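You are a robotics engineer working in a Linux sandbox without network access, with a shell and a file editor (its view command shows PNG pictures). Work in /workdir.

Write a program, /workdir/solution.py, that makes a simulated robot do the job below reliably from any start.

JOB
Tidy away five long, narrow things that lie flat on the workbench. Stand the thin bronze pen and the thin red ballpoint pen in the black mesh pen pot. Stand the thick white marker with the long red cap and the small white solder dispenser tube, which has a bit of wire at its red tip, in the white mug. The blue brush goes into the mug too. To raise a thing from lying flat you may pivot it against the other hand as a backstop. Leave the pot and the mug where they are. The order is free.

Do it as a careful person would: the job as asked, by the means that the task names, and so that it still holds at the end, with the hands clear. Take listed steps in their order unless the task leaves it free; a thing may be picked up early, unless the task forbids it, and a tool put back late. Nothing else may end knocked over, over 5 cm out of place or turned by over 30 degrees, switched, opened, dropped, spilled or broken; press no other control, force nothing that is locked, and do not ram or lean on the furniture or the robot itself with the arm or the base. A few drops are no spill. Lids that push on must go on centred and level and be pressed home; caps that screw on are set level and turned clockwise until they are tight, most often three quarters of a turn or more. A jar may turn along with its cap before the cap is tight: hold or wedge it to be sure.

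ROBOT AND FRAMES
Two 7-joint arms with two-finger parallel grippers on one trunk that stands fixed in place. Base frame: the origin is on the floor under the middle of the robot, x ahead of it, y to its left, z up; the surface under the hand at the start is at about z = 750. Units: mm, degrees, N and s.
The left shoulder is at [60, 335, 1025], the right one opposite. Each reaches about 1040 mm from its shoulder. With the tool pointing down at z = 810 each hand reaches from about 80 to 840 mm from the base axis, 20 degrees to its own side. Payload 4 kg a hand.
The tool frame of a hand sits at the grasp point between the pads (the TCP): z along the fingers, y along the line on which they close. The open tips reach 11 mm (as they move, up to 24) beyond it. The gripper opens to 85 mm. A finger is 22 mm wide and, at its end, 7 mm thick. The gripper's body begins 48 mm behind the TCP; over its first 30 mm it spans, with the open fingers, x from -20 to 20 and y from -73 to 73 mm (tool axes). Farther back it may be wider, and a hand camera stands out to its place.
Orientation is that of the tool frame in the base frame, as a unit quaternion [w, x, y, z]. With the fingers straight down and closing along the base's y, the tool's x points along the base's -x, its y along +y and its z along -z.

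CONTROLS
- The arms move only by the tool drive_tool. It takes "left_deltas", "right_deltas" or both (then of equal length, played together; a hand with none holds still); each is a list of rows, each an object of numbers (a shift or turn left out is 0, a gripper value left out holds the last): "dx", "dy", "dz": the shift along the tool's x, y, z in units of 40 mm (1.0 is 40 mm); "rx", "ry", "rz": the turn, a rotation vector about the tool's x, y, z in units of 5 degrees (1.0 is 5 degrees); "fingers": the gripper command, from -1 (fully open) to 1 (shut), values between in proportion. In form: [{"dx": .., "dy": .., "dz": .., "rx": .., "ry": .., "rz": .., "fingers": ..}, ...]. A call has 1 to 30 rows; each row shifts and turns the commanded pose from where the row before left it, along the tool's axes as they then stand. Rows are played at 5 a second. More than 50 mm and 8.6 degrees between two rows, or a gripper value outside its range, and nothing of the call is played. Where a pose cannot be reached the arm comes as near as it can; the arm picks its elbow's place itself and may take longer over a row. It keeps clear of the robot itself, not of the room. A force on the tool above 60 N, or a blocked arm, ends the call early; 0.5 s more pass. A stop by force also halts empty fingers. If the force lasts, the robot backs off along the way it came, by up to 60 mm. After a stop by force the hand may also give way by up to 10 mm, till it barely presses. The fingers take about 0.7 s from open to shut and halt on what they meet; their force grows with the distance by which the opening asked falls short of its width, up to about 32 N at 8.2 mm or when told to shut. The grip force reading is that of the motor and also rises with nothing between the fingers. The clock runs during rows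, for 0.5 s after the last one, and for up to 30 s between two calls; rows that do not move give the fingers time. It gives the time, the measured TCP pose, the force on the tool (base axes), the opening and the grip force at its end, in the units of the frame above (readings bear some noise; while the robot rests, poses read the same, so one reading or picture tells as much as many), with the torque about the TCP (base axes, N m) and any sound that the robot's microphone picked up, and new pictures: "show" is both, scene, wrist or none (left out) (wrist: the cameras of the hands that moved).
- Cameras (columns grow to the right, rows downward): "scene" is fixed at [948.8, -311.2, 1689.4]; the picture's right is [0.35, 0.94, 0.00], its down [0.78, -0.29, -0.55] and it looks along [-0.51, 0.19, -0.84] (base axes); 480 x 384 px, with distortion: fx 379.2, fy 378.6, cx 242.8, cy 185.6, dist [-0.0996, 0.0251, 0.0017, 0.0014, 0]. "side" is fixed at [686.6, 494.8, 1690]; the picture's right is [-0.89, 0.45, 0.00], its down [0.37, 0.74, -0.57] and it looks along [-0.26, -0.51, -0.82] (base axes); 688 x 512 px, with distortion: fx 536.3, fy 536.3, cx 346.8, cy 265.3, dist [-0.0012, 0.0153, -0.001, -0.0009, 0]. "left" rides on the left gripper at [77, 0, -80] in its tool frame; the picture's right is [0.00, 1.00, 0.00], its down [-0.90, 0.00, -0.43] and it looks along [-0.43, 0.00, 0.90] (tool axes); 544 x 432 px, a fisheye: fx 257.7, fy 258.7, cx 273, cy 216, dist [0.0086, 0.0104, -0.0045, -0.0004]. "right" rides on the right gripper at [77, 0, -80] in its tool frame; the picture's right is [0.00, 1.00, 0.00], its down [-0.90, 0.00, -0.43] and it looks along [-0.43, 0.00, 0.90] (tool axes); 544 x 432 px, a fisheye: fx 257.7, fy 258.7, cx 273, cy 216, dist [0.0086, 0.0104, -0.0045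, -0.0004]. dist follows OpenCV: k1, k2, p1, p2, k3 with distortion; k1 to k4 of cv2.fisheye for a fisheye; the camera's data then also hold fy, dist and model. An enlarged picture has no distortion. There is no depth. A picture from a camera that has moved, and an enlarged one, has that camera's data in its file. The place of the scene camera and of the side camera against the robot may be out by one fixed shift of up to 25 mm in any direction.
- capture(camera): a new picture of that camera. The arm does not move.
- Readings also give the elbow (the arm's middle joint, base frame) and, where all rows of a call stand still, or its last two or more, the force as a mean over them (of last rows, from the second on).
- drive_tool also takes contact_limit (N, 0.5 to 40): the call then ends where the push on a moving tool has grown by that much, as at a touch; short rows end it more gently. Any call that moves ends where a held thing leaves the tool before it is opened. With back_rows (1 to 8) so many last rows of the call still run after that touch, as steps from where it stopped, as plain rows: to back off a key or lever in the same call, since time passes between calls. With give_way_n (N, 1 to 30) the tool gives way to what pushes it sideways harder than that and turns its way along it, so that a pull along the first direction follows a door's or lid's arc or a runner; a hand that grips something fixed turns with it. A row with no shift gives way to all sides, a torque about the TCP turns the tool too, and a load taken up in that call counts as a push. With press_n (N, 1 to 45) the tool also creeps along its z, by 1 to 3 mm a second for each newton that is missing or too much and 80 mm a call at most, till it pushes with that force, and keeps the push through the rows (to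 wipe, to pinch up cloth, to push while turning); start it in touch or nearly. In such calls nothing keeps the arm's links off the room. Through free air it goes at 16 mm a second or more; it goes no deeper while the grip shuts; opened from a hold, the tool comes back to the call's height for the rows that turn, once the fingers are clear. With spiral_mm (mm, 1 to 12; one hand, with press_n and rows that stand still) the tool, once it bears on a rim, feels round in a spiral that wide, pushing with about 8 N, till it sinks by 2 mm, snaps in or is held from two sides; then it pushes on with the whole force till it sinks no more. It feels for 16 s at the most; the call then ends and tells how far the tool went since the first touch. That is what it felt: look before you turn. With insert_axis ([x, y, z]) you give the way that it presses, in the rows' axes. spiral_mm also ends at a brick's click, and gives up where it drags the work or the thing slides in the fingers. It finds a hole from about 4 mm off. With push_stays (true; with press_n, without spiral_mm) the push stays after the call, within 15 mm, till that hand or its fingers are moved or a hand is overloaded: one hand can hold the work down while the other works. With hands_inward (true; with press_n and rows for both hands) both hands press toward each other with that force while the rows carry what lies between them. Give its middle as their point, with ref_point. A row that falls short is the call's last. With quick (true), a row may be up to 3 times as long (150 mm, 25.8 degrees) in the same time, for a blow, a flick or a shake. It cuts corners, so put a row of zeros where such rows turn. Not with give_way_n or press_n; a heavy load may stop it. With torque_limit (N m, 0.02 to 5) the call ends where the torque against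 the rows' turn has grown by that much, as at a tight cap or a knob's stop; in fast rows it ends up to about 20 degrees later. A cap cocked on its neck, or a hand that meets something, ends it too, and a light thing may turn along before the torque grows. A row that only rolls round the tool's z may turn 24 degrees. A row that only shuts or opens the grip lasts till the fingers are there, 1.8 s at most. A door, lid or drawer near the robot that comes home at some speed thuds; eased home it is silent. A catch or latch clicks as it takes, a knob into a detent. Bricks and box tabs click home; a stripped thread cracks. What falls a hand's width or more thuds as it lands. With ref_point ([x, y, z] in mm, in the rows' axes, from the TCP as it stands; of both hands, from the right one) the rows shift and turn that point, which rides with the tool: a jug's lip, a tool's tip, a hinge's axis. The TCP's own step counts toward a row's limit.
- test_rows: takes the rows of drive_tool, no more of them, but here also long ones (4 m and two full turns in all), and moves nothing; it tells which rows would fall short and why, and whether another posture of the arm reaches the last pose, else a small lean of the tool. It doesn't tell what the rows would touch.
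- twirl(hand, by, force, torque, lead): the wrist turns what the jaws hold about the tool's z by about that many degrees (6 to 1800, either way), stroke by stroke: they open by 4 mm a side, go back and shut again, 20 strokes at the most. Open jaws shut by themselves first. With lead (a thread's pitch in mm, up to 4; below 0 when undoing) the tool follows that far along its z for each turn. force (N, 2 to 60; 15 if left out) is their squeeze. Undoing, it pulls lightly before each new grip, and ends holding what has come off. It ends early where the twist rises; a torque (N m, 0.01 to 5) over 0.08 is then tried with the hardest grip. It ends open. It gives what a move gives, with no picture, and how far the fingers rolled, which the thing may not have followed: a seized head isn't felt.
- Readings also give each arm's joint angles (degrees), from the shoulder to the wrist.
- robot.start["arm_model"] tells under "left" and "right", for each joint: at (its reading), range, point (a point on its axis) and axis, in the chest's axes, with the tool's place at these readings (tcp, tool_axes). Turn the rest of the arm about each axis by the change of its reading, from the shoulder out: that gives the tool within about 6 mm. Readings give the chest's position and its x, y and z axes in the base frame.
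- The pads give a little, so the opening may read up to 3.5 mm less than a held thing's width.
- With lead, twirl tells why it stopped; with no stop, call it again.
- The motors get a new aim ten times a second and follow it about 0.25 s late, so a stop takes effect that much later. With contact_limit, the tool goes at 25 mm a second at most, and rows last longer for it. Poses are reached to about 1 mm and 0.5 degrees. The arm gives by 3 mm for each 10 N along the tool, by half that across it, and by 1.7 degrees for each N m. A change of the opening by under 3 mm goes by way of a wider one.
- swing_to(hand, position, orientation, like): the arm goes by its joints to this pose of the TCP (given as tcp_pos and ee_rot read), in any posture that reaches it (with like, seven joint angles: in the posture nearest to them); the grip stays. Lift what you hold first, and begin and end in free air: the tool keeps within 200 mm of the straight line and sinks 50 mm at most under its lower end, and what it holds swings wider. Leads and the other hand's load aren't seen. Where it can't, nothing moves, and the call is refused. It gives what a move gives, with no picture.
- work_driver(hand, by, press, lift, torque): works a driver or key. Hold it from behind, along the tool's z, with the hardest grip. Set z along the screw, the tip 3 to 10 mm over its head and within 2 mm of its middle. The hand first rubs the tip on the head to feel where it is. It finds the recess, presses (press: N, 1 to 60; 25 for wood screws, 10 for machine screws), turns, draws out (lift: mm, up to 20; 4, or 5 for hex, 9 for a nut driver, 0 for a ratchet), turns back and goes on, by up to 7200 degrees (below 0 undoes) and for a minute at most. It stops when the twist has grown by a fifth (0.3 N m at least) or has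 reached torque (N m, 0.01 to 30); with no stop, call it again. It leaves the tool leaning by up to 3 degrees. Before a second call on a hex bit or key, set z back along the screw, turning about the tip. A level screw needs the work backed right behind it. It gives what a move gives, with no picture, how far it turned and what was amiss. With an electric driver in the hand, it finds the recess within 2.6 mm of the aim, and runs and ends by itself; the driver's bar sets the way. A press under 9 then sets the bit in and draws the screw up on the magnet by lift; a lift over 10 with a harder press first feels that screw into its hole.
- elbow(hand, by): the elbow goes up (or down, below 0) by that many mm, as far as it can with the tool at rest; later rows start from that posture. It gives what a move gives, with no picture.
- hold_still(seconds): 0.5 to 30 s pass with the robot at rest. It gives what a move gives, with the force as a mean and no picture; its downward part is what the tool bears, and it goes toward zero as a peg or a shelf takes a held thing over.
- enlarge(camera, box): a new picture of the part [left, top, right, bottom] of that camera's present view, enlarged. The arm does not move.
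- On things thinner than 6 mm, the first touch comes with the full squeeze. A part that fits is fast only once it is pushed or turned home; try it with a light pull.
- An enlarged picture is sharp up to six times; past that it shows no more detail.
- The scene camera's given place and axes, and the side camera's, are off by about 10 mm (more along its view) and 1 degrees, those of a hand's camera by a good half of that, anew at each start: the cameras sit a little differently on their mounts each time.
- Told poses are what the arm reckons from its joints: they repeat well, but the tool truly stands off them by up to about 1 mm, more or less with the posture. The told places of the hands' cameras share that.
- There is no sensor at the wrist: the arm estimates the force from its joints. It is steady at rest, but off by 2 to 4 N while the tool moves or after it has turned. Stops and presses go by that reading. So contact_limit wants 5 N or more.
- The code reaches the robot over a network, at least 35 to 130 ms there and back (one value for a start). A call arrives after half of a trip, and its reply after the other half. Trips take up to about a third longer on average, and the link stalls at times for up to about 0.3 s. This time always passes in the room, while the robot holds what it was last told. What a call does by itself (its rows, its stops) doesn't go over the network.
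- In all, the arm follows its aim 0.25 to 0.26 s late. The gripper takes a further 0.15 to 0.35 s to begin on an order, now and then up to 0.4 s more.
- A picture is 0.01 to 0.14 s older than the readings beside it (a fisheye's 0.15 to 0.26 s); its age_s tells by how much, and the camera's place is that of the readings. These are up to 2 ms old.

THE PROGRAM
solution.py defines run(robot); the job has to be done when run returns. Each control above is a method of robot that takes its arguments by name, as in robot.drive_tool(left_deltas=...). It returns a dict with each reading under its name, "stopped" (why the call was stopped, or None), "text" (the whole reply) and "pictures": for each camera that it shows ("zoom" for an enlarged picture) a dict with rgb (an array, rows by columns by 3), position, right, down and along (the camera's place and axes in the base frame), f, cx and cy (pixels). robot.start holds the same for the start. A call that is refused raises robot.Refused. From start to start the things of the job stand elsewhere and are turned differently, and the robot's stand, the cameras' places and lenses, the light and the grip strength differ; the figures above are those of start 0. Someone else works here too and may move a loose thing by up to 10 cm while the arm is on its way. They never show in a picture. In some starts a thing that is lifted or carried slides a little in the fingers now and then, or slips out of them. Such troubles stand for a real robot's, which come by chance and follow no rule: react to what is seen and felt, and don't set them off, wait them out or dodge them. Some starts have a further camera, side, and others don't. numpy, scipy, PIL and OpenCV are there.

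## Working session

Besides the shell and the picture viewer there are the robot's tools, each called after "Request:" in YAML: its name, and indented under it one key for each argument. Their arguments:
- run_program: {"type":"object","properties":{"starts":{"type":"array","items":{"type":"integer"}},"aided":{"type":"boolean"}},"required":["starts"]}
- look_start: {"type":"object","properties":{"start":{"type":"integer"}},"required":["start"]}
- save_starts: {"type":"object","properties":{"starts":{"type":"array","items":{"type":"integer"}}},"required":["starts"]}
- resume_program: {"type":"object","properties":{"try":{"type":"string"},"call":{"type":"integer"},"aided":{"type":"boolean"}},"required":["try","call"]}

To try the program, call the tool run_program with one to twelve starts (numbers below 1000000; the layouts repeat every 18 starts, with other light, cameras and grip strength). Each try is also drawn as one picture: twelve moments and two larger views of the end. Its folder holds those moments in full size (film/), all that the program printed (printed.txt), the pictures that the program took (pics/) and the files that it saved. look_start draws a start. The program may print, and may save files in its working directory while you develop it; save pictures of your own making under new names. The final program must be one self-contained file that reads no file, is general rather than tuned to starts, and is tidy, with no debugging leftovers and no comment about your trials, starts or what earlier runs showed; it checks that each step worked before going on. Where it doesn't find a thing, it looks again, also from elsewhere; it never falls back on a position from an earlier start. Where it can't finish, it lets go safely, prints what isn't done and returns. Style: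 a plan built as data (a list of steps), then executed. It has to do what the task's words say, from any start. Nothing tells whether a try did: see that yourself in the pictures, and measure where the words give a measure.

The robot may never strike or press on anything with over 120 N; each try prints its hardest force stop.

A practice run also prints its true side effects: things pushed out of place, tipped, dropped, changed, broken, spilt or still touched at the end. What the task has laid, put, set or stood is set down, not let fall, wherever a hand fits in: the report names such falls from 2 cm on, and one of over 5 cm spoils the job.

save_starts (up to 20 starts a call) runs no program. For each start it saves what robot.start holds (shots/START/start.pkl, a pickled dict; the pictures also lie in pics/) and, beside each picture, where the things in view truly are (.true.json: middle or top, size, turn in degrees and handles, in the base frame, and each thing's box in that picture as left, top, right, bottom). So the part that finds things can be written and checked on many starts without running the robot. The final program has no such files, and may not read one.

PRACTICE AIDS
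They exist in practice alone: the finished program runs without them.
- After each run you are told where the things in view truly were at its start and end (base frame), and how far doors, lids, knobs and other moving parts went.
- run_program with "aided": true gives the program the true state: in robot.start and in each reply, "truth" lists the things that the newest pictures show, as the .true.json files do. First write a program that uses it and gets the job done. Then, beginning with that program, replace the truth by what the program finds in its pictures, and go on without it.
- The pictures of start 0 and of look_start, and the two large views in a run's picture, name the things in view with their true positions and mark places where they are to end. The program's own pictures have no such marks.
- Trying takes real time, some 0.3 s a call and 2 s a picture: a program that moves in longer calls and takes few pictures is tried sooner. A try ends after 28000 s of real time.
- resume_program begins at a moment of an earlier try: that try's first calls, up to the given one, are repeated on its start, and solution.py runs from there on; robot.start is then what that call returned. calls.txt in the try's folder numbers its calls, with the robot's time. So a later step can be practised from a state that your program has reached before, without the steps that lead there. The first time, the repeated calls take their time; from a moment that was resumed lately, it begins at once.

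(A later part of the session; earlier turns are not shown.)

```bash
cd /workdir; wc -l src/*; cat src/a_head.py src/b_see.py
```

```text
  229 src/a_head.py
  125 src/b_arm.py
  352 src/b_see.py
   97 src/c_world.py
  241 src/d_plan.py
   95 src/e_hands.py
  292 src/f_job.py
 1431 total
"""Stand two pens in the pen pot, and the solder tube, the marker and the brush in the mug.

A lying thing is gripped near one end with the hand leaning back over that end. A quarter turn about
the closing line then brings it upright, and it is lowered into its cup until it stands on the bottom.
Lengths are in mm and angles in degrees, in the base frame.
"""
from copy import copy
from dataclasses import dataclass, replace
from functools import cached_property, lru_cache
from itertools import combinations, islice, product
from operator import itemgetter

import cv2
import numpy as np
from scipy.optimize import least_squares
from scipy.spatial.transform import Rotation

TIDYING = [
    ("stand", "solder tube", "mug"),
    ("stand", "marker", "mug"),
    ("stand", "brush", "mug"),
    ("stand", "red pen", "pot"),
    ("stand", "bronze pen", "pot"),
]
# The second round of tidying only handles what the check has found still lying about.
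PLAN = [("survey",), *TIDYING, ("check",), *TIDYING, ("free_hand",), ("park", "left"), ("park", "right")]


@dataclass(frozen=True)
class Kind:
    """A long thing as it lies. Places on it are measured from its middle, positive toward its head."""
    name: str
    length: float
    width: float
    height: float   # of its axis over the bench, when it lies
    grips: tuple    # places to hold it for standing it up, best first; the nearer end goes on top
    body: tuple     # the stretch where it can be held for laying it elsewhere
    evident: tuple  # the likeness from which it counts as seen: from afar, and from close by
    parts: tuple    # (from, to, width, colour)
    slope: float = 0.0  # how its head rises, when it lies
    clip: float = -np.inf   # up to this place a thin clip makes a grip unsure
    stances: tuple = ((0, 0), (8, 0), (8, 8))   # ways to let it go: lean away from the wrist, height over the cup's floor

    @property
    def open_width(self):
        return self.width + 18

    @property
    def release_width(self):
        return self.width + 7

    @property
    def places(self):
        return np.linspace(-0.49, 0.49, 21) * self.length

    @property
    def radii(self):
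        """The radius at each of the places; beyond the coloured parts are only tips and wire."""
        radii = np.full(len(self.places), 2.5)
        for first, last, width, _ in self.parts:
            radii[(self.places >= first - 2) & (self.places <= last + 2)] = width / 2
        return radii

    @property
    def marks(self):
        """Where to look at it: place, width, colour and number of the part; -1 and -2 are beyond its ends."""
        rows = [(place, width, colour, number) for number, (first, last, width, colour) in enumerate(self.parts)
                for place in np.linspace(first + 1, last - 1, 2 + (last - first) // 6)]
        for step in (7, 13, 19):
            rows += [(self.parts[0][0] - step, self.width, self.parts[0][3], -1),
                     (self.parts[-1][1] + step, self.width, self.parts[-1][3], -2)]
        return [np.array(column) for column in zip(*rows)]


# In the order in which they are looked for: what is easily told apart comes first.
KINDS = {kind.name: kind for kind in (
    Kind("marker", 135, 18, 9, (38, -38, 46, -46, 28, -28), (-67, 67), (0.3, 0.3),
         ((-67, -58, 16, "red"), (-58, 19, 16, "white"), (21, 67, 18, "red"))),
    Kind("brush", 142, 14, 10, (44, -42, -50, 52, -32), (-70, 60), (0.45, 0.5),
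         ((-70, -15, 13, "blue"), (-15, 26, 8, "blue"), (26, 70, 12, "blue")), slope=6.5),
    Kind("solder tube", 125, 16, 8, (7, 2), (-62, 20), (0.44, 0.3),
         ((-62, -24, 16, "white"), (-24, 13, 16, "white"), (13, 20, 11, "red")), stances=((8, 0), (14, 0), (14, 5), (14, 10))),
    Kind("red pen", 142, 10, 5, (36, 44, 27), (-60, 56), (0.36, 0.26),
         ((-62, -22, 10, "red"), (-22, 18, 10, "red"), (18, 52, 10, "black")), clip=-19),
    Kind("bronze pen", 130, 10, 5, (32, -32, 40, -24, 24), (-56, 56), (0.38, 0.22),
         ((-62, -20, 10, "bronze"), (-20, 20, 10, "bronze"), (20, 62, 10, "bronze"))))}

# The brush may also lie on its side or on its back.
ROLLED = [replace(KINDS["brush"], width=10, height=6.5, slope=0, grips=(-42, 42), body=(-70, 70), evident=(0.43, 0.3),
                  parts=((-70, -15, 8, "blue"), (-15, 26, 6, "blue"), (26, 70, 5, "blue"))),
          replace(KINDS["brush"], height=4, slope=0, evident=(0.4, 0.3),
                  parts=((-70, -15, 13, "blue"), (-15, 28, 8, "blue"), (32, 66, 12, "bristle")))]


@dataclass(frozen=True)
class CupKind:
    outer: float
    inner: float
    floor: float    # heights over the bench
    rim: float
    handle: float   # how far a handle reaches from the axis
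    colour: str
    mesh: bool
    evident: float  # the likeness from which it counts as seen
    filled: float   # the same for a thing that stands in it


CUPS = {"mug": CupKind(39, 35, 9, 98, 78, "white", False, 0.28, 0.13),
        "pot": CupKind(40, 37, 4, 97, 0, "dark", True, 0.45, 0.25)}

BENCH = 750.0
CRUISE = 1010.0     # a TCP this high passes over everything on the near part of the bench
TIP = 24.4          # how far the nearly shut finger tips reach beyond the TCP
CAMERA = np.array([77.0, 0.0, -80.0])   # in the tool frame
UP = np.array([0.0, 0.0, 1.0])
HOVER = 105 * UP    # from a grip on the bench to where the hand comes down from
APPROACH = 150 * UP  # the same for a thing's place in its cup
SIDE = {"left": 1, "right": -1}

# Rounds of views over the bench, the second for looking again: x, y, azimuth and tilt of the hand.
TOURS = [
    {"right": [(400, -170, 90, 10), (600, -380, 20, 22), (560, -120, 0, 15)],
     "left": [(370, 190, -80, 8), (390, 450, -40, 2), (590, 370, 40, 4), (570, 110, -10, 12)]},
    {"right": [(400, -360, 30, 10), (580, -300, -50, 12), (380, -40, 10, 15)],
     "left": [(400, 340, 30, 12), (520, 260, -60, 8), (380, 140, -10, 15)]},
]


class Trouble(Exception):
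    """A step did not work as planned."""


# ---------------------------------------------------------------- geometry

def heading(azimuth):
    angle = np.radians(azimuth)
    return np.stack([np.cos(angle), np.sin(angle), np.zeros_like(angle)], axis=-1)


def azimuth_of(v):
    return float(np.degrees(np.arctan2(v[1], v[0])))


def wrap(angle):
    return (angle + 180) % 360 - 180


def unit(v):
    return v / np.linalg.norm(v, axis=-1, keepdims=True)


def level(v):
    return v * [1, 1, 0]


@dataclass(frozen=True)
class Pose:
    """A tool pose whose closing line is level. The hand camera is on the side `azimuth`; a positive
    tilt swings the fingers from straight down toward that side."""
    p: np.ndarray
    azimuth: float
    tilt: float

    @property
    def axes(self):
        d, t = heading(self.azimuth), np.radians(self.tilt)
        return np.column_stack([np.cos(t) * d + np.sin(t) * UP, [d[1], -d[0], 0], np.sin(t) * d - np.cos(t) * UP])

    def shifted(self, by):
        return replace(self, p=self.p + by)

    def at_height(self, z):
        return self.shifted((z - self.p[2]) * UP)

    def placed(self, local, point):
        """The same orientation, with the tool's point `local` at `point`."""
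        return replace(self, p=point - self.axes @ local)

    def to_base(self, local):
        return self.p + local @ self.axes.T

    def to_tool(self, point):
        return (point - self.p) @ self.axes


def between(a, b, share):
    return Pose(a.p + (b.p - a.p) * share, a.azimuth + (b.azimuth - a.azimuth) * share, a.tilt + (b.tilt - a.tilt) * share)


def path_through(poses, step=30.0, turn=6.0):
    """Even steps along straight legs through the poses, without the first."""
    path = []
    for a, b in zip(poses, poses[1:]):
        angle = np.hypot(b.azimuth - a.azimuth, b.tilt - a.tilt)
        count = int(np.ceil(max(np.linalg.norm(b.p - a.p) / step, angle / turn, 1e-6)))
        path += [between(a, b, number / count) for number in range(1, count + 1)]
    return path


@dataclass(frozen=True)
class Thing:
    """A long thing, or with rows of centres and axes many guesses at it."""
    kind: Kind
    centre: np.ndarray
    axis: np.ndarray    # toward its head

    @property
    def name(self):
        return self.kind.name

    def at(self, places):
        return self.centre + np.multiply.outer(places, self.axis)

    @property
    def spine(self):
        return self.at(self.kind.places)

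    def slipped(self, grip, along, turn):
        """The held thing, in the tool frame, after it has slid along itself and turned about the place `grip`."""
        angle = np.radians(turn)[..., None]
        axis = np.cos(angle) * self.axis + np.sin(angle) * np.cross([0, 1, 0], self.axis)
        return Thing(self.kind, self.at(grip) + axis * (along - grip)[..., None], axis)


def lying(kind, x, y, azimuth):
    centre = np.stack(np.broadcast_arrays(x, y, BENCH + kind.height), axis=-1)
    return Thing(kind, centre, unit(heading(azimuth) + np.tan(np.radians(kind.slope)) * UP))


# ---------------------------------------------------------------- seeing

def ramp(x, zero, one):
    return np.clip((x - zero) / (one - zero), 0, 1)


def disc(radius):
    return cv2.getStructuringElement(cv2.MORPH_ELLIPSE, (2 * radius + 1, 2 * radius + 1))


def wood_colour(rgb):
    """The logarithm of the bench's colour in a picture, against which other colours are judged."""
    colours = np.log(rgb[::3, ::3].reshape(-1, 3) + 6.0)
    red, green, blue = colours.T
    wooden = (abs(red - green - 0.18) < 0.16) & (abs(green - blue - 0.33) < 0.25) & (green > np.log(90))
    return np.median(colours[wooden], axis=0) if wooden.mean() > 0.04 else np.log([225.0, 200.0, 167.0])


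class View:
    """A hand camera's picture. `mount` corrects the camera's told place: a shift and a turn in its own axes."""

    def __init__(self, picture, mount):
        self.picture, self.mount, self.rgb = picture, mount, picture["rgb"]
        axes = np.array([picture[key] for key in ("right", "down", "along")])
        self.position = picture["position"] + mount[:3] @ axes
        self.axes = Rotation.from_rotvec(mount[3:], degrees=True).as_matrix() @ axes
        self.focal = np.array([picture["f"], picture.get("fy", picture["f"])])
        self.middle = np.array([picture["cx"], picture["cy"]])
        self.lens = np.r_[picture["dist"][::-1], 1] if "dist" in picture else None

    def project(self, points):
        local = (points - self.position) @ self.axes.T
        if self.lens is None:
            return self.middle + self.focal * local[..., :2] / np.maximum(local[..., 2:], 1)
        off = np.hypot(local[..., :1], local[..., 1:2]) + 1e-9
        angle = np.arctan2(off, local[..., 2:])
        return self.middle + self.focal * local[..., :2] * (angle * np.polyval(self.lens, angle ** 2) / off)

    def on_bench(self, pixels):
        spread = (pixels - self.middle) / self.focal
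        angle = off = np.linalg.norm(spread, axis=-1, keepdims=True)
        for _ in range(4):
            angle = off / np.polyval(self.lens, angle ** 2)
        ray = np.concatenate([spread / off * np.sin(angle), np.cos(angle)], axis=-1) @ self.axes
        return self.position + ray * (BENCH - self.position[2]) / ray[..., 2:]

    def showing(self, centres, radii):
        """A mask of where these balls show."""
        mask, sight = np.zeros(self.rgb.shape[:2], np.uint8), centres - self.position
        for pixel, radius, ahead in zip(self.project(centres), radii * self.focal[0] / np.linalg.norm(sight, axis=1), sight @ self.axes[2]):
            if ahead > 0:
                cv2.circle(mask, tuple(np.int32(pixel.round())), round(radius), 1, -1)
        return mask

    def without(self, thing):
        """The same view, blind where a thing shows."""
        view = copy(self)
        view.visible = self.visible * (1 - self.showing(thing.spine, thing.kind.radii + 1))
        return view

    @cached_property
    def visible(self):
        """1 where neither the fingers nor the lens's dark corners are in the way."""
        rows, columns = np.indices(self.rgb.shape[:2])
        if self.lens is None:
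            return np.ones(rows.shape, np.float32)
        mask = np.float32(np.hypot(columns - self.middle[0], rows - self.middle[1]) < 1.04 * self.focal[0])
        for box, mirror in product(hand_boxes(self.picture["opening"])[:-3], (1, -1)):
            pixels = self.project(self.from_tool(box_points(box, 15) * [1, mirror, 1]))
            cv2.fillConvexPoly(mask, cv2.convexHull(pixels.astype(np.int32)), 0)
        return mask

    def from_tool(self, points):
        return self.picture["tcp"] + points @ self.picture["tool"].T

    def sample(self, image, points):
        """An image's values where the points show in it; 0 outside."""
        pixels = self.project(points).astype(np.float32).reshape(1, -1, 2)
        values = [cv2.remap(image, pixels[:, i:i + 30000], None, cv2.INTER_LINEAR)[0] for i in range(0, pixels.shape[1], 30000)]
        return np.concatenate(values).reshape(points.shape[:-1] + image.shape[2:])

    @cached_property
    def tones(self):
        """Lightness, redness and yellowness relative to the wood."""
        smooth = cv2.GaussianBlur(self.rgb.astype(np.float32), None, 0.6 if self.lens is not None else 1.5)
        red, green, blue = np.moveaxis(np.log(smooth + 6) - wood_colour(self.rgb), 2, 0)
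        return np.dstack([green, red - green, green - blue]).astype(np.float32)

    @cached_property
    def colours(self):
        """How well each pixel passes for each colour, from 0 to 1."""
        light, red, yellow = np.moveaxis(self.tones, 2, 0)
        warm = red + yellow
        return {
            "red": ramp(red, 0.05, 0.35) * ramp(yellow, 0.08, -0.08),
            "blue": ramp(red, -0.25, -0.45) * ramp(yellow, -0.38, -0.55) * ramp(light, -2.0, -1.5),
            "white": ramp(warm, -0.1, -0.27) * ramp(warm, -1.0, -0.7) * ramp(red, 0.15, 0) * ramp(light, -1.6, -0.7),
            "dark": ramp(light, -0.1, -0.5) * ramp(red, 0.3, 0.15) * ramp(warm, -1.1, -0.8),
            "black": ramp(light, -0.45, -0.95) * ramp(red, 0.4, 0.15) * ramp(warm, -1.3, -0.9),
            "bristle": ramp(warm, -0.5, -0.3) * ramp(red, 0.15, 0) * ramp(light, 0.1, -0.15),
            "bronze": ramp(warm, -0.15, 0.05) * ramp(yellow, -0.14, -0.02) * ramp(red, 0.6, 0.4) * ramp(light, 0.15, -0.15)}

    def bare(self, shadowed):
        """Masks of the bare wood and of the bare dark mat. Where `shadowed` is set, faint marks are taken for shadows."""
        light, red, yellow = np.moveaxis(self.tones, 2, 0)
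        around = (cv2.medianBlur(np.uint8(np.clip(128 + 100 * self.tones, 0, 255)), 21) - 127.5) / 100
        lighter, redder, yellower = np.moveaxis(cv2.GaussianBlur(self.tones - around, None, 0.7), 2, 0)
        wood = (light > -0.75) & (abs(red) < 0.2) & (yellow < 0.35) & (red + yellow > -0.3 - 1.2 * np.maximum(light, 0))
        even = (lighter > -0.2) & (redder + yellower + 0.7 * lighter > -0.085)
        wood = cv2.morphologyEx(wood & (even | shadowed), cv2.MORPH_OPEN, disc(2))
        _, blots, sizes, _ = cv2.connectedComponentsWithStats(1 - wood)
        mat = (light < -1.2) & (red + yellow < -0.9) & (abs(light - cv2.blur(light, (7, 7))) < 0.25)
        mat = cv2.dilate(cv2.morphologyEx(np.uint8(mat), cv2.MORPH_OPEN, disc(9)), disc(7))
        return wood | (sizes[:, cv2.CC_STAT_AREA] < 6)[blots], mat


def bench_grid(corner, size, step):
    x, y = np.meshgrid(*[np.arange(0, length, step) + start for start, length in zip(corner, size)])
    return np.dstack([x, y, np.full(x.shape, BENCH)])


def calibrate(views):
    """The mount correction with which the bench's grain falls on the same places in all of a camera's views."""
    step, corner = 1.5, np.mean([view.position[:2] for view in views], axis=0) - 450
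    grid, mount = bench_grid(corner, (900, 900), step), np.zeros(6)
    usable = [(view.sample(cv2.erode(view.visible, np.ones((21, 21)), borderValue=0), grid) > 0.9)
              & (np.linalg.norm(level(grid - view.position), axis=2) < 420) for view in views]

    def grain(view):
        grey = np.log(view.sample(view.rgb.mean(axis=2), grid) + 10)
        detail = cv2.GaussianBlur(grey, None, 1) - cv2.GaussianBlur(grey, None, 6)
        return np.clip(128 + 50 * detail / (np.sqrt(cv2.GaussianBlur(detail ** 2, None, 8)) + 0.01), 0, 255).astype(np.uint8)

    def misfit(mount):
        moved = [View(view.picture, mount) for view in views]
        return np.concatenate([(moved[i].on_bench(a) - moved[j].on_bench(b))[:, :2].ravel() for i, j, a, b in pairs]
                              + [mount / [15, 15, 15, 2, 2, 2]])

    for levels, slack in ((3, 2.0), (1, 0.5)):
        moved, pairs = [View(view.picture, mount) for view in views], []
        images = [grain(view) for view in moved]
        for i, j in combinations(range(len(views)), 2):
            spots = cv2.goodFeaturesToTrack(images[i], 250, 0.02, 12, mask=np.uint8(usable[i] & usable[j]), blockSize=9)
            if spots is None:
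                continue
            others, found, error = cv2.calcOpticalFlowPyrLK(images[i], images[j], spots, None, maxLevel=levels)
            good = (found[:, 0] > 0) & (error[:, 0] < 22)
            a, b = [np.c_[corner + step * cells[good, 0], np.full(good.sum(), BENCH)] for cells in (spots, others)]
            pairs.append((i, j, moved[i].project(a), moved[j].project(b)))
        for scale in (2 * slack, 0.7 * slack):
            mount = least_squares(misfit, mount, loss="cauchy", f_scale=scale, x_scale=[8, 8, 8, 1, 1, 1], max_nfev=25, ftol=1e-5).x
    return mount


def outline_match(views, points, tangents, widths, colours, cup=None):
    """For points along a rod: from 0 to 1, how far the views show its colour there, set off on both sides.
    `cup` is the middle of a rim and its radius, for a rod that can only be seen through that rim."""
    total, weight, widths = 0.02, 0.2, widths[:, None]
    for view in views:
        sight = view.position - points
        distance = np.linalg.norm(sight, axis=-1, keepdims=True)
        side = np.cross(tangents, sight / distance)
        slant = np.linalg.norm(side, axis=-1, keepdims=True) + 1e-6
        side = side / slant
        front = points + 0.4 * widths * np.cross(side, tangents)
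        within, beyond = (0.18 if cup else 0.3) * widths * side, (widths / 2 + 1.4 + 1.5 * distance / view.focal[0]) * side
        inner, outer = np.stack([front + within, front - within]), np.stack([points + beyond, points - beyond])
        steps = (view.sample(view.tones, inner) - view.sample(view.tones, outer)) * [1, 1.6, 1.6]
        ridge = np.maximum(0, steps.prod(axis=0).sum(axis=-1))
        coloured = np.zeros(ridge.shape)
        for colour in set(colours):
            coloured[..., colours == colour] = np.sqrt(view.sample(view.colours[colour], inner[..., colours == colour, :]).prod(axis=0))
        seen = view.sample(view.visible, front) * np.minimum(1, 4 * slant[..., 0]) * np.minimum(1, 330 / distance[..., 0]) ** 3
        if cup:
            crossing = points + sight * np.maximum(0, cup[0][2] - points[..., 2:]) / sight[..., 2:]
            seen = seen * ((points[..., 2] > cup[0][2]) | (np.linalg.norm(crossing - cup[0], axis=-1) < cup[1]))
        total, weight = total + seen * coloured * ridge / (ridge + 0.05), weight + seen
    return total / weight


def likeness(views, guesses, cup=None):
    """From 0 to 1, how well each guess at a thing matches the views."""
    places, widths, colours, part = guesses.kind.marks
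    axes = guesses.axis[..., None, :]
    match = outline_match(views, guesses.centre[..., None, :] + places[:, None] * axes, axes, widths, colours, cup)
    parts = np.stack([match[..., part == number].mean(axis=-1) for number in range(-2, part.max() + 1)])
    return (0.7 * match[..., part >= 0].mean(axis=-1) + 0.3 * parts[2:].min(axis=0)) * (1 - 0.6 * parts[:2]).prod(axis=0)


def climb(score, start, steps, rounds=6):
    """The best score near `start`, and its parameters. `score` takes the parameters as columns."""
    best, steps = np.array(start, float), np.array(steps, float)
    moves = np.array(list(product((0, -1, 1, -2, 2) if len(best) < 4 else (0, -1, 1), repeat=len(best))))
    for _ in range(rounds):
        guesses = best + moves * steps
        scores = score(*guesses.T)
        best, steps = guesses[scores.argmax()], steps * 0.62
    return float(scores.max()), best


def distinct_best(guesses, scores, apart, count):
    """The best rows of guesses, no two of them alike to within `apart` in every column."""
    guesses, chosen = guesses[np.argsort(-scores)], []
    while len(guesses) and len(chosen) < count:
        chosen.append(guesses[0])
        guesses = guesses[(np.abs(guesses - guesses[0]) > apart).any(axis=1)]
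    return chosen


def fit_lying(views, thing):
    """The likeness and the place of a lying thing that is close to where it is thought to be."""
    score, best = climb(lambda *guess: likeness(views, lying(thing.kind, *guess)),
                        (*thing.centre[:2], azimuth_of(thing.axis)), (2.5, 2.5, 2.5))
    return score, lying(thing.kind, *best)


def within_reach(points):
    return (points[..., 0] > 200) & (np.hypot(points[..., 0], np.abs(points[..., 1]) - 200) < 860) & (np.abs(points[..., 1]) < 650)


def find_lying(views, kind, others):
    """The likeness and the place of the best matches for a lying thing anywhere in the views, but for where `others` are."""
    first, last, _, key = [part for part in kind.parts if part[3] in ("red", "blue", "bronze")][-1]
    (places, _, colours, part), found = kind.marks, []

    def is_apart(thing):
        return all((np.linalg.norm(thing.spine[:, None] - other.spine, axis=2).min(axis=1) < 7).mean() < 0.4 for other in others)

    for view in views:
        grid = bench_grid(view.position[:2] - 420, (840, 840), 3.0) + (kind.height + 2) * UP
        shade, tones = view.sample(view.colours[key] * view.visible, grid), view.sample(view.tones, grid)
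        narrow = shade * np.linalg.norm(tones - cv2.blur(tones, (9, 9)), axis=2).clip(0, 0.3) * within_reach(grid)
        narrow *= shade - cv2.blur(shade, (13, 13)) > 0.1
        for other in others:
            ends = (other.spine[[0, -1], :2] - grid[0, 0, :2]) / 3
            cv2.line(narrow, *map(tuple, np.int32(ends.round())), 0, round(other.kind.width / 3) + 1)
        seeds = grid.reshape(-1, 3)[np.argsort(-narrow, axis=None)[:min(1500, 1 + (narrow > 0.04).sum())]]
        azimuths = np.tile(np.arange(0, 360, 5.0), len(seeds))
        centres, scores = np.repeat(seeds, 72, axis=0) - (first + last) / 2 * heading(azimuths), 1
        for place, colour in zip(places[part >= 0][::2], colours[::2]):
            scores = scores * (0.25 + view.sample(view.colours[colour], centres + place * heading(azimuths)))
            keep = np.argsort(-scores)[:max(3000, int(0.7 * len(scores)))]
            centres, azimuths, scores = centres[keep], azimuths[keep], scores[keep]
        guesses = np.c_[centres[:, :2], azimuths]
        for guess in distinct_best(guesses, likeness([view], lying(kind, *guesses.T)), (25, 25, 20), 5):
            thing = fit_lying([view], lying(kind, *guess))[1]
            found += [(*thing.centre[:2], azimuth_of(thing.axis))] * is_apart(thing)
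    guesses = np.reshape(found, (-1, 3))
    guesses = distinct_best(guesses, likeness(views, lying(kind, *guesses.T)), (8, 8, 20), 8) if found else []
    fits = [fit_lying(views, lying(kind, *guess)) for guess in guesses]
    return sorted((fit for fit in fits if is_apart(fit[1])), key=itemgetter(0), reverse=True)


def cup_likeness(views, name, x, y):
    """From 0 to 1, how well the views show the cup's rim, and under it the mug's wall or the mesh pot's solid base."""
    cup, around = CUPS[name], heading(np.arange(0, 360, 12.0))
    foot = np.stack(np.broadcast_arrays(x, y, BENCH), axis=-1)[..., None, :]
    rim = foot + (cup.rim - 1) * UP + (cup.inner + cup.outer + 1) / 2 * around
    match = outline_match(views, rim, np.cross(UP, around), np.full(30, 4.0), np.full(30, cup.colour)).mean(axis=-1)
    total, weight = 0, 0.05
    for view in views:
        if cup.mesh:
            points, beyond = [foot + (cup.outer + step) * around + cup.floor * UP for step in (-6, 4)]
            step = np.linalg.norm(view.sample(view.tones, points) - view.sample(view.tones, beyond), axis=-1)
            shown = view.sample(view.colours[cup.colour], points) * ramp(step, 0.15, 0.5)
        else:
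            points = foot + cup.inner * around + 65 * UP
            shown = view.sample(view.colours[cup.colour], points)
        seen = view.sample(view.visible, points)
        total, weight = total + (shown * seen).mean(axis=-1), weight + seen.mean(axis=-1)
    return np.sqrt(match * ramp(total / weight, 0.15, 0.9)) if cup.mesh else match * ramp(total / weight, 0.1, 0.6)


def fit_cup(views, name, centre):
    score, best = climb(lambda x, y: cup_likeness(views, name, x, y), centre[:2], (2, 2), rounds=5)
    return score, np.r_[best, 0]


def find_cup(views, name):
    """The likeness and the place of the best match for a cup anywhere in the views."""
    cup, found = CUPS[name], []
    ring = np.abs(np.hypot(*np.mgrid[-25:26, -25:26]) * 2 - (cup.inner + cup.outer) / 2)
    kernel = np.where(ring < 2, 1 / (ring < 2).sum(), 0) - np.where(abs(ring - 6) < 1.5, 1 / (abs(ring - 6) < 1.5).sum(), 0)
    for view in views:
        grid = bench_grid(view.position[:2] - 330, (660, 660), 2.0) + (cup.rim - 2) * UP
        ringed = cv2.filter2D(view.sample(view.colours[cup.colour] * view.visible, grid), -1, kernel) * within_reach(grid)
        seeds = grid.reshape(-1, 3)[np.argsort(-ringed, axis=None)[:800], :2]
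        found += distinct_best(seeds, cup_likeness([view], name, *seeds.T), (10, 10), 3)
    found = sorted(found, key=lambda centre: -cup_likeness(views, name, *centre))[:3]
    return max((fit_cup(views, name, centre) for centre in found), key=itemgetter(0))


def find_handle(views, name, centre):
    """The azimuth of a cup's handle."""
    cup, azimuths = CUPS[name], np.arange(0, 360, 5.0)
    outward = heading(azimuths)[:, None]
    bend = np.radians(np.linspace(-20, 100, 7))[:, None]
    points = centre + (cup.outer + 10 + 23 * np.cos(bend)) * outward + (BENCH + 55 + 25 * np.sin(bend)) * UP
    tangents = np.cos(bend) * UP - np.sin(bend) * outward
    return azimuths[outline_match(views, points, tangents, np.full(7, 10.0), np.full(7, cup.colour)).mean(axis=1).argmax()]


def fit_standing(views, name, cup, centre, top):
    """The likeness and the place of a thing that stands in a cup, its head up if `top` is 1."""
    kind, shape = KINDS[name], CUPS[cup]
    room = shape.inner + 1 - kind.radii[[0, 14] if top > 0 else [-1, 6]]
    floor, rim = centre + (BENCH + shape.floor + 1) * UP, centre + (BENCH + shape.rim) * UP
    first, last, width, colour = kind.parts[-1 if top > 0 else 0]

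    def standing(*guess):
        foot, passage = np.stack([*guess[:2], 0 * guess[0]], axis=-1), np.stack([*guess[2:], 0 * guess[0]], axis=-1)
        rising = unit(rim + passage - floor - foot)
        return Thing(kind, floor + foot + rising * kind.length / 2, top * rising)

    def score(*guess):
        fits = (np.hypot(*guess[:2]) < room[0] + 1) & (np.hypot(*guess[2:]) < room[1] + 1)
        things = standing(*guess)
        crown = things.at(last - 4 if top > 0 else first + 4) + 0.2 * width * heading(np.arange(0, 360, 60.0))[:, None]
        shown = sum(view.sample(view.colours[colour] * view.visible, crown).mean(axis=0) for view in views)
        seen = sum(view.sample(view.visible, crown).mean(axis=0) for view in views)
        return np.sqrt(likeness(views, things, (rim, shape.inner))) * (shown / (seen + 0.7)) ** 2 * fits

    feet, passages = [[(x, y) for x, y in product(np.arange(-32, 33, step), repeat=2) if np.hypot(x, y) < radius]
                      for step, radius in zip((6.4, 4.0), room + 1)]
    guesses = np.array([foot + passage for foot, passage in product(feet, passages)])
    value, best = max((climb(score, guess, (4, 4, 2.5, 2.5)) for guess in distinct_best(guesses, score(*guesses.T), 9, 3)),
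                      key=itemgetter(0))
    return value, standing(*best)


def edges_along(view, held):
    """The pattern of ends, bands and print along a held thing, which is given in the tool frame."""
    kind = held.kind
    places = np.arange(-kind.length / 2 - 6, kind.length / 2 + 7)
    radii = np.interp(places, kind.places, kind.radii)[:, None]
    face = np.cross([0, 1, 0], held.axis)
    face = face * np.sign(face @ CAMERA)[..., None]
    points = held.centre[..., None, :] + places[:, None] * held.axis[..., None, :] + 0.7 * radii * face[..., None, :]
    tones = np.mean([view.sample(view.tones, view.from_tool(points + radii * [0, side, 0])) for side in (-0.45, -0.15, 0.15, 0.45)], axis=0)
    steps = (((tones[..., 2:, :] - tones[..., :-2, :]) * [1, 1.6, 1.6]) ** 2).sum(axis=-1)
    edges = steps / (steps + 0.04)
    return unit(edges - edges.mean(axis=-1, keepdims=True))


def fit_held(view, pattern, held, grip):
    """How well a held thing shows the pattern that it had when it was gripped, and where it now sits in the hand."""
    along, turn = np.array(list(product(np.arange(-24.0, 25), np.arange(-36, 36.1, 0.75)))).T
    scores = edges_along(view, held.slipped(grip, along, turn)) @ pattern
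    best = (scores - 0.06 * np.log1p((along ** 2 + turn ** 2) / 9)).argmax()
    return scores[best], held.slipped(grip, along[best], turn[best])
```

```bash
cd /workdir; cat src/b_arm.py src/c_world.py src/d_plan.py
```

```text
# ---------------------------------------------------------------- the robot's shape and reach

class Arm:
    """Kinematics of one arm. Joint angles are in degrees."""

    def __init__(self, start, hand):
        model = start["arm_model"][hand]
        origin, chest = np.array(start["chest position"]), np.array(start["chest axes"])
        self.side = SIDE[hand]
        self.zero, self.limits = np.array(model["at"]), np.array(model["range"])
        self.points, self.axes = origin + np.array(model["point"]) @ chest, unit(np.array(model["axis"]) @ chest)
        self.tcp = origin + np.array(model["tcp"]) @ chest
        self.tool = Rotation.from_matrix((np.array(model["tool_axes"]) @ chest).T).as_matrix()
        self.skew = np.array([np.cross(np.eye(3), axis) for axis in self.axes])
        self.shoulder, self.wrist = self.points[1], (self.points[5] - self.tcp) @ self.tool
        self.span = np.linalg.norm(np.diff(self.points[1::2], axis=0), axis=1).sum()

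    def forward(self, q):
        """TCP, tool axes, and a point and the axis of each joint."""
        angle = np.radians(q - self.zero)[:, None, None]
        turns = np.eye(3) + np.sin(angle) * self.skew + (1 - np.cos(angle)) * self.skew @ self.skew
        turn, shift, points, axes = np.eye(3), np.zeros(3), np.empty((7, 3)), np.empty((7, 3))
        for i in range(7):
            points[i], axes[i] = turn @ self.points[i] + shift, turn @ self.axes[i]
            turn = turn @ turns[i]
            shift = points[i] - turn @ self.points[i]
        return turn @ self.tcp + shift, turn @ self.tool, points, axes

    def inverse(self, q, pose):
        """The joints that reach a nearby pose by the least motion, as the arm's own controller does."""
        goal = pose.axes
        for _ in range(12):
            p, tool, points, axes = self.forward(q)
            turn = goal @ tool.T
            error = np.r_[(pose.p - p) / 1000, (turn - turn.T)[[2, 0, 1], [1, 2, 0]] / 2]
            if np.abs(error).max() < 3e-4:
                return q
            jacobian = np.vstack([np.cross(axes, (p - points) / 1000).T, axes.T])
            step = np.degrees(jacobian.T @ np.linalg.solve(jacobian @ jacobian.T + 1e-5 * np.eye(6), error))
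            q = q + step * min(1, 15 / np.abs(step).max())
        return None

    def room(self, q):
        """Degrees left to the nearest joint limit or to a straight elbow; less where the elbow is low or far to a side."""
        _, y, z = self.forward(q)[2][3] * [1, self.side, 1]
        return min((q - self.limits[:, 0]).min(), (self.limits[:, 1] - q).min(), q[3] - 12,
                   (z - BENCH - 300) / 8, (y - 25) / 8, (750 - y) / 12)

    def follow(self, q, path, margin=4.0):
        """The joints at the end of a path; None if it can't be followed with that much room, or what it has at the start."""
        margin = min(margin, self.room(q) - 0.5)
        for pose in path:
            before, q = q, self.inverse(q, pose)
            if q is None or np.abs(q - before).max() > 25 or self.room(q) < margin:
                return None
        return q

    def postures(self, pose, near=None):
        """Elbow-up postures that reach a pose, the most comfortable first."""
        if np.linalg.norm(pose.to_base(self.wrist) - self.shoulder) > self.span:
            return []
        yaw = azimuth_of(pose.p - self.shoulder) * self.axes[0, 2]
        found = []
        for swivel, lap in product((0, -40, 40), (0, -360, 360)):
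            q = np.array([yaw + 0.95 * swivel, 30, swivel, 90, 0, 60, 0])
            p, tool = self.forward(q)[:2]
            first = azimuth_of(tool[:, 0])
            spin = wrap(pose.azimuth - first) + lap
            if abs(spin) > 235:
                continue
            for step in path_through([Pose(p, first, 0), Pose(pose.p, first + spin, pose.tilt)], 80, 20):
                q = self.inverse(q, step)
                if q is None:
                    break
            if q is not None and self.room(q) > 4:
                found.append(q)
        return sorted(found, key=lambda q: -min(self.room(q), 20) + (0 if near is None else np.abs(q - near).max() / 15))


def hand_boxes(opening):
    """One half of the hand as boxes in the tool frame, the finger first: the ranges of x, y and z."""
    y = opening / 2
    return [
        (-11, 11, y, y + 7.5, -14, TIP), (-7, 7, y + 7.5, y + 14, -14, 18), (-14, 14, y, y + 23, -33, -16),
        (-14, 14, y + 23, y + 29, -33, -20),
        (-20, 20, y, y + 12, -48, -18), (-14, 14, y + 12, y + 38, -46, -33), (-14, 14, 30, min(y + 47, 70), -58, -46),
        (-14, 14, 40, 68, -80, -58), (-20, 20, 0, 42, -103, -48), (-53, -30, 0, 17, -121, -85),
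        (62, 97, 0, 15, -117, -84), (38, 77, 0, 45, -165, -139),
    ]


def box_points(box, step):
    return np.array(list(product(*[np.linspace(a, b, 2 + int((b - a) // step)) for a, b in zip(box[::2], box[1::2])])))


@lru_cache(maxsize=None)
def hand_points(opening):
    """Points all over the gripper and the wrist, in the tool frame."""
    parts = [box_points(box, 12) for box in hand_boxes(opening)]
    parts.append(np.array([(38 if z > -260 else 50) * heading(a) + z * UP
                           for a in range(0, 181, 20) for z in range(-103, -350, -16)]))
    half = np.vstack(parts)
    return np.vstack([half, half * [1, -1, 1]])


def gaps(points, rings):
    """Distance, up to 40, from each point to the nearest of some upright rings: x, y, inner and outer radius, top."""
    result = np.full(len(points), 40.0)
    low = points[:, 2] < rings[:, 4].max() + 40
    if low.any():
        points = points[low]
        reach = rings[:, 3:4] + 40
        rings = rings[(rings[:, 4] > points[:, 2].min() - 40) & (rings[:, :2] > points[:, :2].min(0) - reach).all(1)
                      & (rings[:, :2] < points[:, :2].max(0) + reach).all(1)]
        radius = np.sqrt((points[:, :1] - rings[:, 0]) ** 2 + (points[:, 1:2] - rings[:, 1]) ** 2)
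        beside, over = np.maximum(radius - rings[:, 3], rings[:, 2] - radius), points[:, 2:] - rings[:, 4]
        apart = np.where((beside > 0) & (over > 0), np.sqrt(beside ** 2 + over ** 2), np.maximum(beside, over))
        result[low] = apart.min(axis=1, initial=40.0)
    return result


def gap(points, rings):
    return float(gaps(points, rings).min())


# ---------------------------------------------------------------- what is known of the bench

class World:
    """The cups and the five things by their shapes; all else as the space that no view has shown to be empty."""
    CORNER, SIZE, CELL = np.array([150.0, -750.0]), (950, 1500), 3.0

    def __init__(self):
        self.cups = {}      # name -> its axis, [x, y, 0]
        self.handles = {}   # cup -> the azimuth of its handle
        self.things = {}    # name -> Thing, where it was last seen
        self.inside = {}    # name -> the cup it stands in
        self.sights = []    # views, each with the distance of its pixels from what is not bare
        self.first_views = []   # of the bench as it was at the start
        self.edge = 0.0     # x of the bench's near edge
        self.bulk = self.wood = None    # maps: the distance into clutter, and into bare wood

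    def place_cup(self, cup, centre):
        """Move a cup, and with it what stands in it; return by how much."""
        shift, self.cups[cup] = centre - self.cups.get(cup, centre), centre
        for name in self.inside:
            if self.inside[name] == cup:
                self.things[name] = replace(self.things[name], centre=self.things[name].centre + shift)
        return shift

    def rings(self, without=None):
        """The cups and the things as upright rings: x, y, inner and outer radius, top."""
        rows = [(-1e4, 0, 0, 0, BENCH)]
        for name, centre in self.cups.items():
            cup = CUPS[name]
            rows.append((*centre[:2], cup.inner, cup.outer, BENCH + cup.rim))
            for reach in np.arange(cup.outer + 12, cup.handle, 8):
                rows.append((*(centre + reach * heading(self.handles[name]))[:2], -1e3, 12, BENCH + cup.rim - 6))
        for name, thing in self.things.items():
            if name != without:
                rows += [(x, y, -1e3, radius, z + radius) for (x, y, z), radius in zip(thing.spine, thing.kind.radii)]
        return np.array(rows)

    def chart(self, views):
        """Note what these views show to be empty: all between a camera and the bare bench, or the floor before it."""
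        grid = bench_grid(self.CORNER, self.SIZE, self.CELL)
        balls = np.array([(x, y, z, outer) for x, y, _, outer, top in self.rings()
                          for z in np.arange(top - outer / 2, BENCH, -outer - 5)]).reshape(-1, 4)
        centres, radii = balls[:, :3], balls[:, 3]
        masks = [view.bare(view.showing(centres, radii + 22)) for view in views]
        wooden = np.any([(view.sample(wood * view.visible, grid) > 0.5) & (np.linalg.norm(grid - view.position, axis=2) < 600)
                         for view, (wood, _) in zip(views, masks)], axis=0).astype(np.uint8)
        self.edge = grid[0, np.argmax(wooden[abs(grid[:, 0, 1] - 200) < 200].mean(axis=0) > 0.4), 0]
        self.sights, self.first_views = [], self.first_views or views
        for view, (wood, mat) in zip(views, masks):
            floor = view.on_bench(np.dstack(np.indices(wood.shape)[::-1]) + 0.01)
            empty = wood | mat | view.showing(centres, 1.1 * radii + 6) | ((floor[..., 0] < self.edge + 10) & (floor[..., 1] > -440))
            self.sights.append((view, cv2.distanceTransform(empty | (view.visible == 0), cv2.DIST_L2, 3) * view.visible))
        for thing in self.things.values():
            cv2.line(wooden, *map(tuple, np.int32((thing.spine[[0, -1], :2] - self.CORNER) / self.CELL)), 1, 10)
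        clear = np.uint8(self.clearance(grid) > 1)
        self.bulk, self.wood = [self.CELL * cv2.distanceTransform(mask, cv2.DIST_L2, 3) for mask in (1 - clear, wooden & clear)]

    def read(self, chart, points):
        cells = np.int32((points[..., :2] - self.CORNER) / self.CELL + 0.5).clip(0, np.array(chart.shape[::-1]) - 1)
        return chart[cells[..., 1], cells[..., 0]]

    def is_evident(self, score, thing):
        """Whether a match for a lying thing counts. It takes more for a thing that should be in a cup,
        and less where the first views showed nothing like it."""
        new = self.first_views and likeness(self.first_views, thing) < score / 3
        return score > thing.kind.evident[0] * (1.15 if thing.name in self.inside else 0.7 if new else 1)

    def clearance(self, points):
        """How much empty space has been seen around each point."""
        return np.max([view.sample(apart, points) * np.linalg.norm(points - view.position, axis=-1) / view.focal[0]
                       for view, apart in self.sights], axis=0)

    def clutter_risk(self, points):
        """From 0 to 1, the risk that one of the points meets something else. Wide things are taken to be tall."""
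        points = points[points[:, 0] > self.edge]
        heights = np.maximum(0, points[:, 2] - BENCH) / (38 + 3 * self.read(self.bulk, points))
        points, weights = points[heights < 3], 1 / (1 + heights[heights < 3] ** 3)
        return float((weights * ramp(self.clearance(points), 7, 1)).max()) if len(points) else 0.0

    def spill_risk(self, points, cup):
        """From 0 to 1, the harm if a thing fell at each point: off the bench, into a cup other than `cup`, or on clutter."""
        risks = [ramp(points[..., 0] - self.edge, 70, 10), 0.4 * (self.read(self.bulk, points) > 0)]
        risks += [ramp(np.linalg.norm(level(points - centre), axis=-1), 95, 55) for name, centre in self.cups.items() if name != cup]
        return np.max(risks, axis=0)

    def free_places(self, thing):
        """Ways to lay the thing on bare wood, the handiest first."""
        x, y, azimuth = np.array(list(product(self.edge + np.arange(85, 440, 25), range(-450, 480, 25), (90, -90, 135, -135, 45, -45)))).T
        spots = lying(thing.kind, x, y, azimuth)
        lines = spots.centre[:, None] + np.linspace(-80, 80, 9)[:, None] * spots.axis[:, None]
        rooms = np.minimum(self.read(self.wood, lines).min(axis=1), 60)
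        costs = np.linalg.norm(spots.centre - thing.centre, axis=1) - 4 * rooms + 50 * (abs(azimuth) != 90)
        rings = self.rings(without=thing.name)
        good = [i for i in np.flatnonzero(rooms > 28) if gap(lines[i], rings) > 35]
        return [lying(thing.kind, *spot) for spot in distinct_best(np.c_[x, y, azimuth][good], -costs[good], (45, 45, 20), 80)]


# ---------------------------------------------------------------- planning

@dataclass(frozen=True)
class Hold:
    """A thing in a hand. `thing` is in the tool frame and held at `place`; `top` is 1 if its head is to go on top."""
    hand: str
    thing: Thing
    place: float
    top: int

    @property
    def foot(self):
        return self.thing.at(-self.top * self.thing.kind.length / 2)

    @property
    def upright_tilt(self):
        down = -self.top * self.thing.axis
        return np.degrees(np.arctan2(down[2], down[0])) - 90

    def seen_from(self, pose):
        return Thing(self.thing.kind, pose.to_base(self.thing.centre), pose.axes @ self.thing.axis)


@dataclass(frozen=True)
class Pick:
    hold: Hold
    pose: Pose
    cost: float
    offset: float   # of the open fingers, to one side of the thing
    posture: np.ndarray = None  # the joints at the hover pose

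    @property
    def hover(self):
        return self.pose.shifted(HOVER)


def held_in(pose, thing):
    """The thing in the tool frame, once the fingers have centred it."""
    return Thing(thing.kind, pose.to_tool(thing.centre) * [1, 0, 1], unit(thing.axis @ pose.axes * [1, 0, 1]))


def withdrawal(pose):
    """The way of the opened fingers off a thing that they have stood in a cup."""
    back = pose.shifted(-35 * pose.axes[:, 2] + 25 * UP)
    return [back, back.shifted(90 * UP)]


def in_and_out(pose):
    return [pose.shifted(APPROACH), pose, *withdrawal(pose)]


def turned_to(start, pose):
    """The pose, with its azimuth counted on from that of `start` either way round; the shorter turn first."""
    spin = wrap(pose.azimuth - start.azimuth)
    return [replace(pose, azimuth=start.azimuth + turn) for turn in (spin, spin - np.copysign(360, spin)) if abs(turn) < 250]


class Planner:
    """Chooses grips and paths that the arms can follow and that keep clear of what is known."""

    def __init__(self, arms, world):
        self.arms, self.world = arms, world
        self.failed = []    # the poses of picks that came to nothing

    def ways_up(self, hand, pose, q, margin=4.0):
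        """Clear ways for an empty hand from a pose to the cruising height: the pose up there, and its joints."""
        arm, rings = self.arms[hand], self.world.rings()
        inward = unit(level(arm.shoulder - pose.p))
        if pose.p[2] > CRUISE - 25:
            yield pose, q
        for pull, share, rise in product((0, 70), (1, 0.5, 0), (0, 60)):
            high = Pose(pose.at_height(max(pose.p[2], CRUISE + rise)).p + pull * inward, pose.azimuth, share * pose.tilt)
            path = path_through([pose, high])
            reached = arm.follow(q, path, margin)
            if reached is not None and (share == 1 and not pull or all(gap(step.to_base(hand_points(40)), rings) > 5 for step in path)):
                yield high, reached

    def swing_is_clear(self, hand, first, last):
        """Whether the hand stays high and ahead of the trunk on the way between two postures."""
        for u in np.linspace(0, 1, 14)[1:-1]:
            p, axes, joints, _ = self.arms[hand].forward(first + (last - first) * u)
            points = p + hand_points(85)[::5] @ axes.T
            if points[:, 2].min() < BENCH + 175 or points[:, 0].min() < 110 or joints[3, 2] < BENCH + 300:
                return False
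        return True

    def transfer(self, hand, start, q, pose, postures):
        """For an empty hand: the pose to rise to, the postures to swing through and the pose to come down from.
        To and from the far sides it goes by way of a posture that is drawn in, short of the tall gear."""
        rises = list(islice(self.ways_up(hand, start, q), 4)) or list(self.ways_up(hand, start, q, margin=-20))
        far_side = bool(max(abs(start.p[1]), abs(pose.p[1])) > 550)
        for drawn_in, goal in product((far_side, not far_side), postures):
            for (high, last), (up, first) in product(self.ways_up(hand, pose, goal), rises):
                stops = [np.array([0, 5, 0, 85, 0, 90, (first[6] + last[6]) / 2])] * drawn_in + [last]
                if all(self.swing_is_clear(hand, a, b) for a, b in zip([first] + stops, stops)):
                    return up, stops, high
        raise Trouble(f"there is no clear way for the {hand} hand")

    def pick_at(self, thing, hand, place, top, tilt, offset=0.0):
        """The grip with the pads' lower corner just over the bench, beside that place on the thing."""
        corner = level(thing.at(place)) + (BENCH + 0.8) * UP
        pose = Pose(corner, azimuth_of(-top * thing.axis), tilt).placed(np.array([-11.0, offset, TIP]), corner)
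        points = pose.to_base(hand_points(thing.kind.open_width))
        clear = gap(points, self.world.rings(without=thing.name))
        cost = np.inf if clear < 2 else 2 * max(0, 14 - clear) + 8 * max(0, 5 - clear) + 100 * self.world.clutter_risk(points)
        return Pick(Hold(hand, held_in(pose, thing), place, top), pose, cost + 2 * abs(offset), offset)

    def picks(self, thing, choices):
        """Grips that are clear and in reach, the best first, from (place, top, tilt, offset, cost) choices."""
        found = []
        for *choice, cost in choices:
            pick = self.pick_at(thing, None, *choice)
            cost += 10 * sum(np.linalg.norm(pose.p - pick.pose.p) < 6 for pose in self.failed)
            for hand, side in SIDE.items():
                across = max(0, -side * thing.centre[1])
                if np.isfinite(pick.cost) and across < 260:
                    found.append(replace(pick, hold=replace(pick.hold, hand=hand), cost=pick.cost + cost + across / 15))
        return sorted(found, key=lambda pick: pick.cost)

    def postured(self, pick):
        """The pick in each posture from which the arm gets down to the thing, and up to the cruising height."""
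        hand, arm = pick.hold.hand, self.arms[pick.hold.hand]
        return [replace(pick, posture=q) for q in arm.postures(pick.hover)[:4]
                if arm.follow(q, path_through([pick.hover, pick.pose])) is not None and next(self.ways_up(hand, pick.hover, q), None)]

    def can_carry(self, hold, q, poses, after, margin=4.0):
        """Whether the arm can carry its thing clear of the cups and the other things, and then go on through `after`."""
        path, kind, rings = path_through(poses), hold.thing.kind, self.world.rings(without=hold.thing.name)

        def spare(pose):
            spine, points = hold.seen_from(pose).spine, pose.to_base(hand_points(kind.release_width))
            return min(gap(points, rings), gap(spine, rings) - kind.width / 2, spine[:, 2].min() - BENCH - 22)

        least = min(4, spare(poses[0]) - 0.5)
        return (self.arms[hold.hand].follow(q, path + path_through([poses[-1], *after]), margin) is not None
                and all(spare(pose) > least for pose in path))

    def meets_clutter(self, hold, poses):
        points = np.vstack([hold.thing.spine, hand_points(hold.thing.kind.open_width)[::6]])
        return self.world.clutter_risk(np.vstack([pose.to_base(points) for pose in path_through(poses)])) > 0.2

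    def safest(self, hold, q, poses, after, cup=None):
        """Of a way to carry a thing and the detours to its end, the one over the ground where a fall does least harm."""
        def harm(way):
            spines = np.array([hold.seen_from(pose).spine for pose in path_through(way)])
            return (0.02 + self.world.spill_risk(spines, cup).mean(axis=1)).sum() + 0.3 * (way is not poses)

        start, end, ways = poses[0], poses[-1], [poses]
        across, high = heading(azimuth_of(end.p - start.p) + 90), max(pose.p[2] for pose in poses)
        for share, side in product((0.45, 0.75), range(-180, 181, 45)):
            stop = between(start, end, share).at_height(high).shifted(side * across)
            if stop.p[0] < max(start.p[0], end.p[0], self.world.edge + 330):
                ways += [[start, stop, end], [start, start.at_height(high), stop, end]]
        return next(way for way in sorted(ways, key=harm)
                    if way is poses or (not self.meets_clutter(hold, way) and self.can_carry(hold, q, way, after)))

    def set_downs(self, hold, cup, blocked=(), keep=None):
        """For each side of the cup the best pose that stands the held thing in a free lane; the best first.
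        `blocked` are points where its foot has met something, `keep` an azimuth to prefer."""
        kind, centre = hold.thing.kind, self.world.cups[cup]
        rings, points = self.world.rings(without=hold.thing.name), hand_points(hold.thing.kind.release_width)
        hindrances = np.vstack([rings] + [(x, y, -1e3, 3, z) for x, y, z in blocked])
        floor = centre + (BENCH + CUPS[cup].floor + 1) * UP
        spots = floor + np.array([r * heading(a) for r in (0, 6, 12, 17, 22) for a in range(0, 360, 20 if r > 6 else 60 if r else 360)])
        outward, found = azimuth_of(centre - self.arms[hold.hand].shoulder), []
        for azimuth in range(-180, 180, 15):
            best = (np.inf, None)
            for lean, height in kind.stances:
                pose = Pose(floor, azimuth, hold.upright_tilt + lean).placed(hold.foot, height * UP)
                spines = spots[:, None] + hold.seen_from(pose).spine
                lanes = (gaps(spines.reshape(-1, 3), hindrances).reshape(len(spots), -1) - kind.radii).min(axis=1)
                for i in np.argsort(-lanes)[:12]:
                    cost = 3 * max(0, 9 - lanes[i]) + 1.5 * height + lean / 4
                    if cost >= best[0]:
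                        break
                    clear = gap(pose.to_base(points) + spots[i], rings)
                    cost += 2 * max(0, 10 - clear)
                    if clear > 2 and cost < best[0]:
                        best = (cost, pose.shifted(spots[i]))
            if best[1]:
                awkward = abs(abs(wrap(azimuth - outward)) - 100) / 15 if keep is None else abs(wrap(azimuth - keep)) ** 0.5
                found.append((best[0] + awkward, best[1]))
        return [pose for _, pose in sorted(found, key=itemgetter(0))]

    def carry(self, hold, start, q, downs, margin):
        """A way from `start` to over the first of the set-down poses that has one, and that pose; or None.
        At the way's end the hand's camera has the cup in view."""
        shoulder = self.arms[hold.hand].shoulder
        for end in (end for down in downs for end in turned_to(start, down)):
            over = replace(end.shifted(APPROACH), tilt=max(end.tilt, -38))
            risen = start.at_height(max(over.p[2], start.p[2]))
            midway = between(risen, over, 0.5)
            away = level(midway.p - shoulder)
            handy = midway.shifted(unit(away) * np.clip(np.linalg.norm(away), 470, 540) - away)
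            near = np.linalg.norm(over.p - start.p) < 60
            for stops in [[]] * int(near) + [[handy], [midway], [risen, handy], [risen, midway]]:
                if self.can_carry(hold, q, [start, *stops, over], in_and_out(end), margin):
                    return [start, *stops, over], end
        return None

    def standing(self, thing, cup, limit=np.inf, tries=10):
        """The best pick that costs less than `limit` and from which the thing can be stood in the cup; or None."""
        kind = thing.kind
        picks = self.picks(thing, [(place, 1 if place > np.mean(kind.body) else -1, tilt, 0, 3 * rank + cost)
                                   for rank, place in enumerate(kind.grips) for tilt, cost in ((52, 0), (44, 3), (36, 22))])
        for ways in islice(filter(None, (self.postured(pick) for pick in picks if pick.cost < limit)), tries):
            downs = self.set_downs(ways[0].hold, cup)
            for pick in ways:
                if self.carry(pick.hold, pick.hover, pick.posture, downs, margin=9):
                    return pick
        return None

    def laying(self, pick, spot):
        """A way from a pick to over the pose that lays its thing at `spot`, and that pose; or None."""
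        hold = pick.hold
        lay = self.pick_at(spot, hold.hand, hold.place, hold.top, pick.pose.tilt)
        for end, height in product(turned_to(pick.pose, lay.pose) if lay.cost < 25 else [], (45, 105, 170)):
            poses, after = [pick.pose.shifted(height * UP), end.shifted(height * UP)], [end, end.shifted(HOVER)]
            q = self.arms[hold.hand].follow(pick.posture, path_through([pick.hover, poses[0]]))
            if q is not None and self.can_carry(hold, q, poses, after) and not self.meets_clutter(hold, poses):
                return self.safest(hold, q, poses, after), end
        return None

    def relaying(self, thing, cup, limit=np.inf):
        """A pick, a way and a pose that lay the thing where it is easy to stand up; or None."""
        first, last = thing.kind.body
        places = [(place, abs(place - (first + last) / 2) / 4 + 40 * (place < thing.kind.clip + 15))
                  for place in np.linspace(first + 2, last - 2, 9)]
        picks = self.picks(thing, [(place + 8 * top, top, tilt, offset, cost + tilt / 4) for place, cost in places
                                   for top in (1, -1) for tilt in (0, 14, 28, 44) for offset in (0, -7, 7)])
        picks = list(islice((way for pick in picks if pick.cost < limit for way in self.postured(pick)), 8))
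        for ease, spot in product((12, 35), self.world.free_places(thing) if picks else []):
            for pick in (pick for pick in picks if pick.cost < picks[0].cost + 12):
                way = SIDE[pick.hold.hand] * spot.centre[1] > -260 and self.laying(pick, spot)
                if way:
                    if self.standing(spot, cup, limit=ease, tries=2):
                        return pick, *way
                    break
        return None
```

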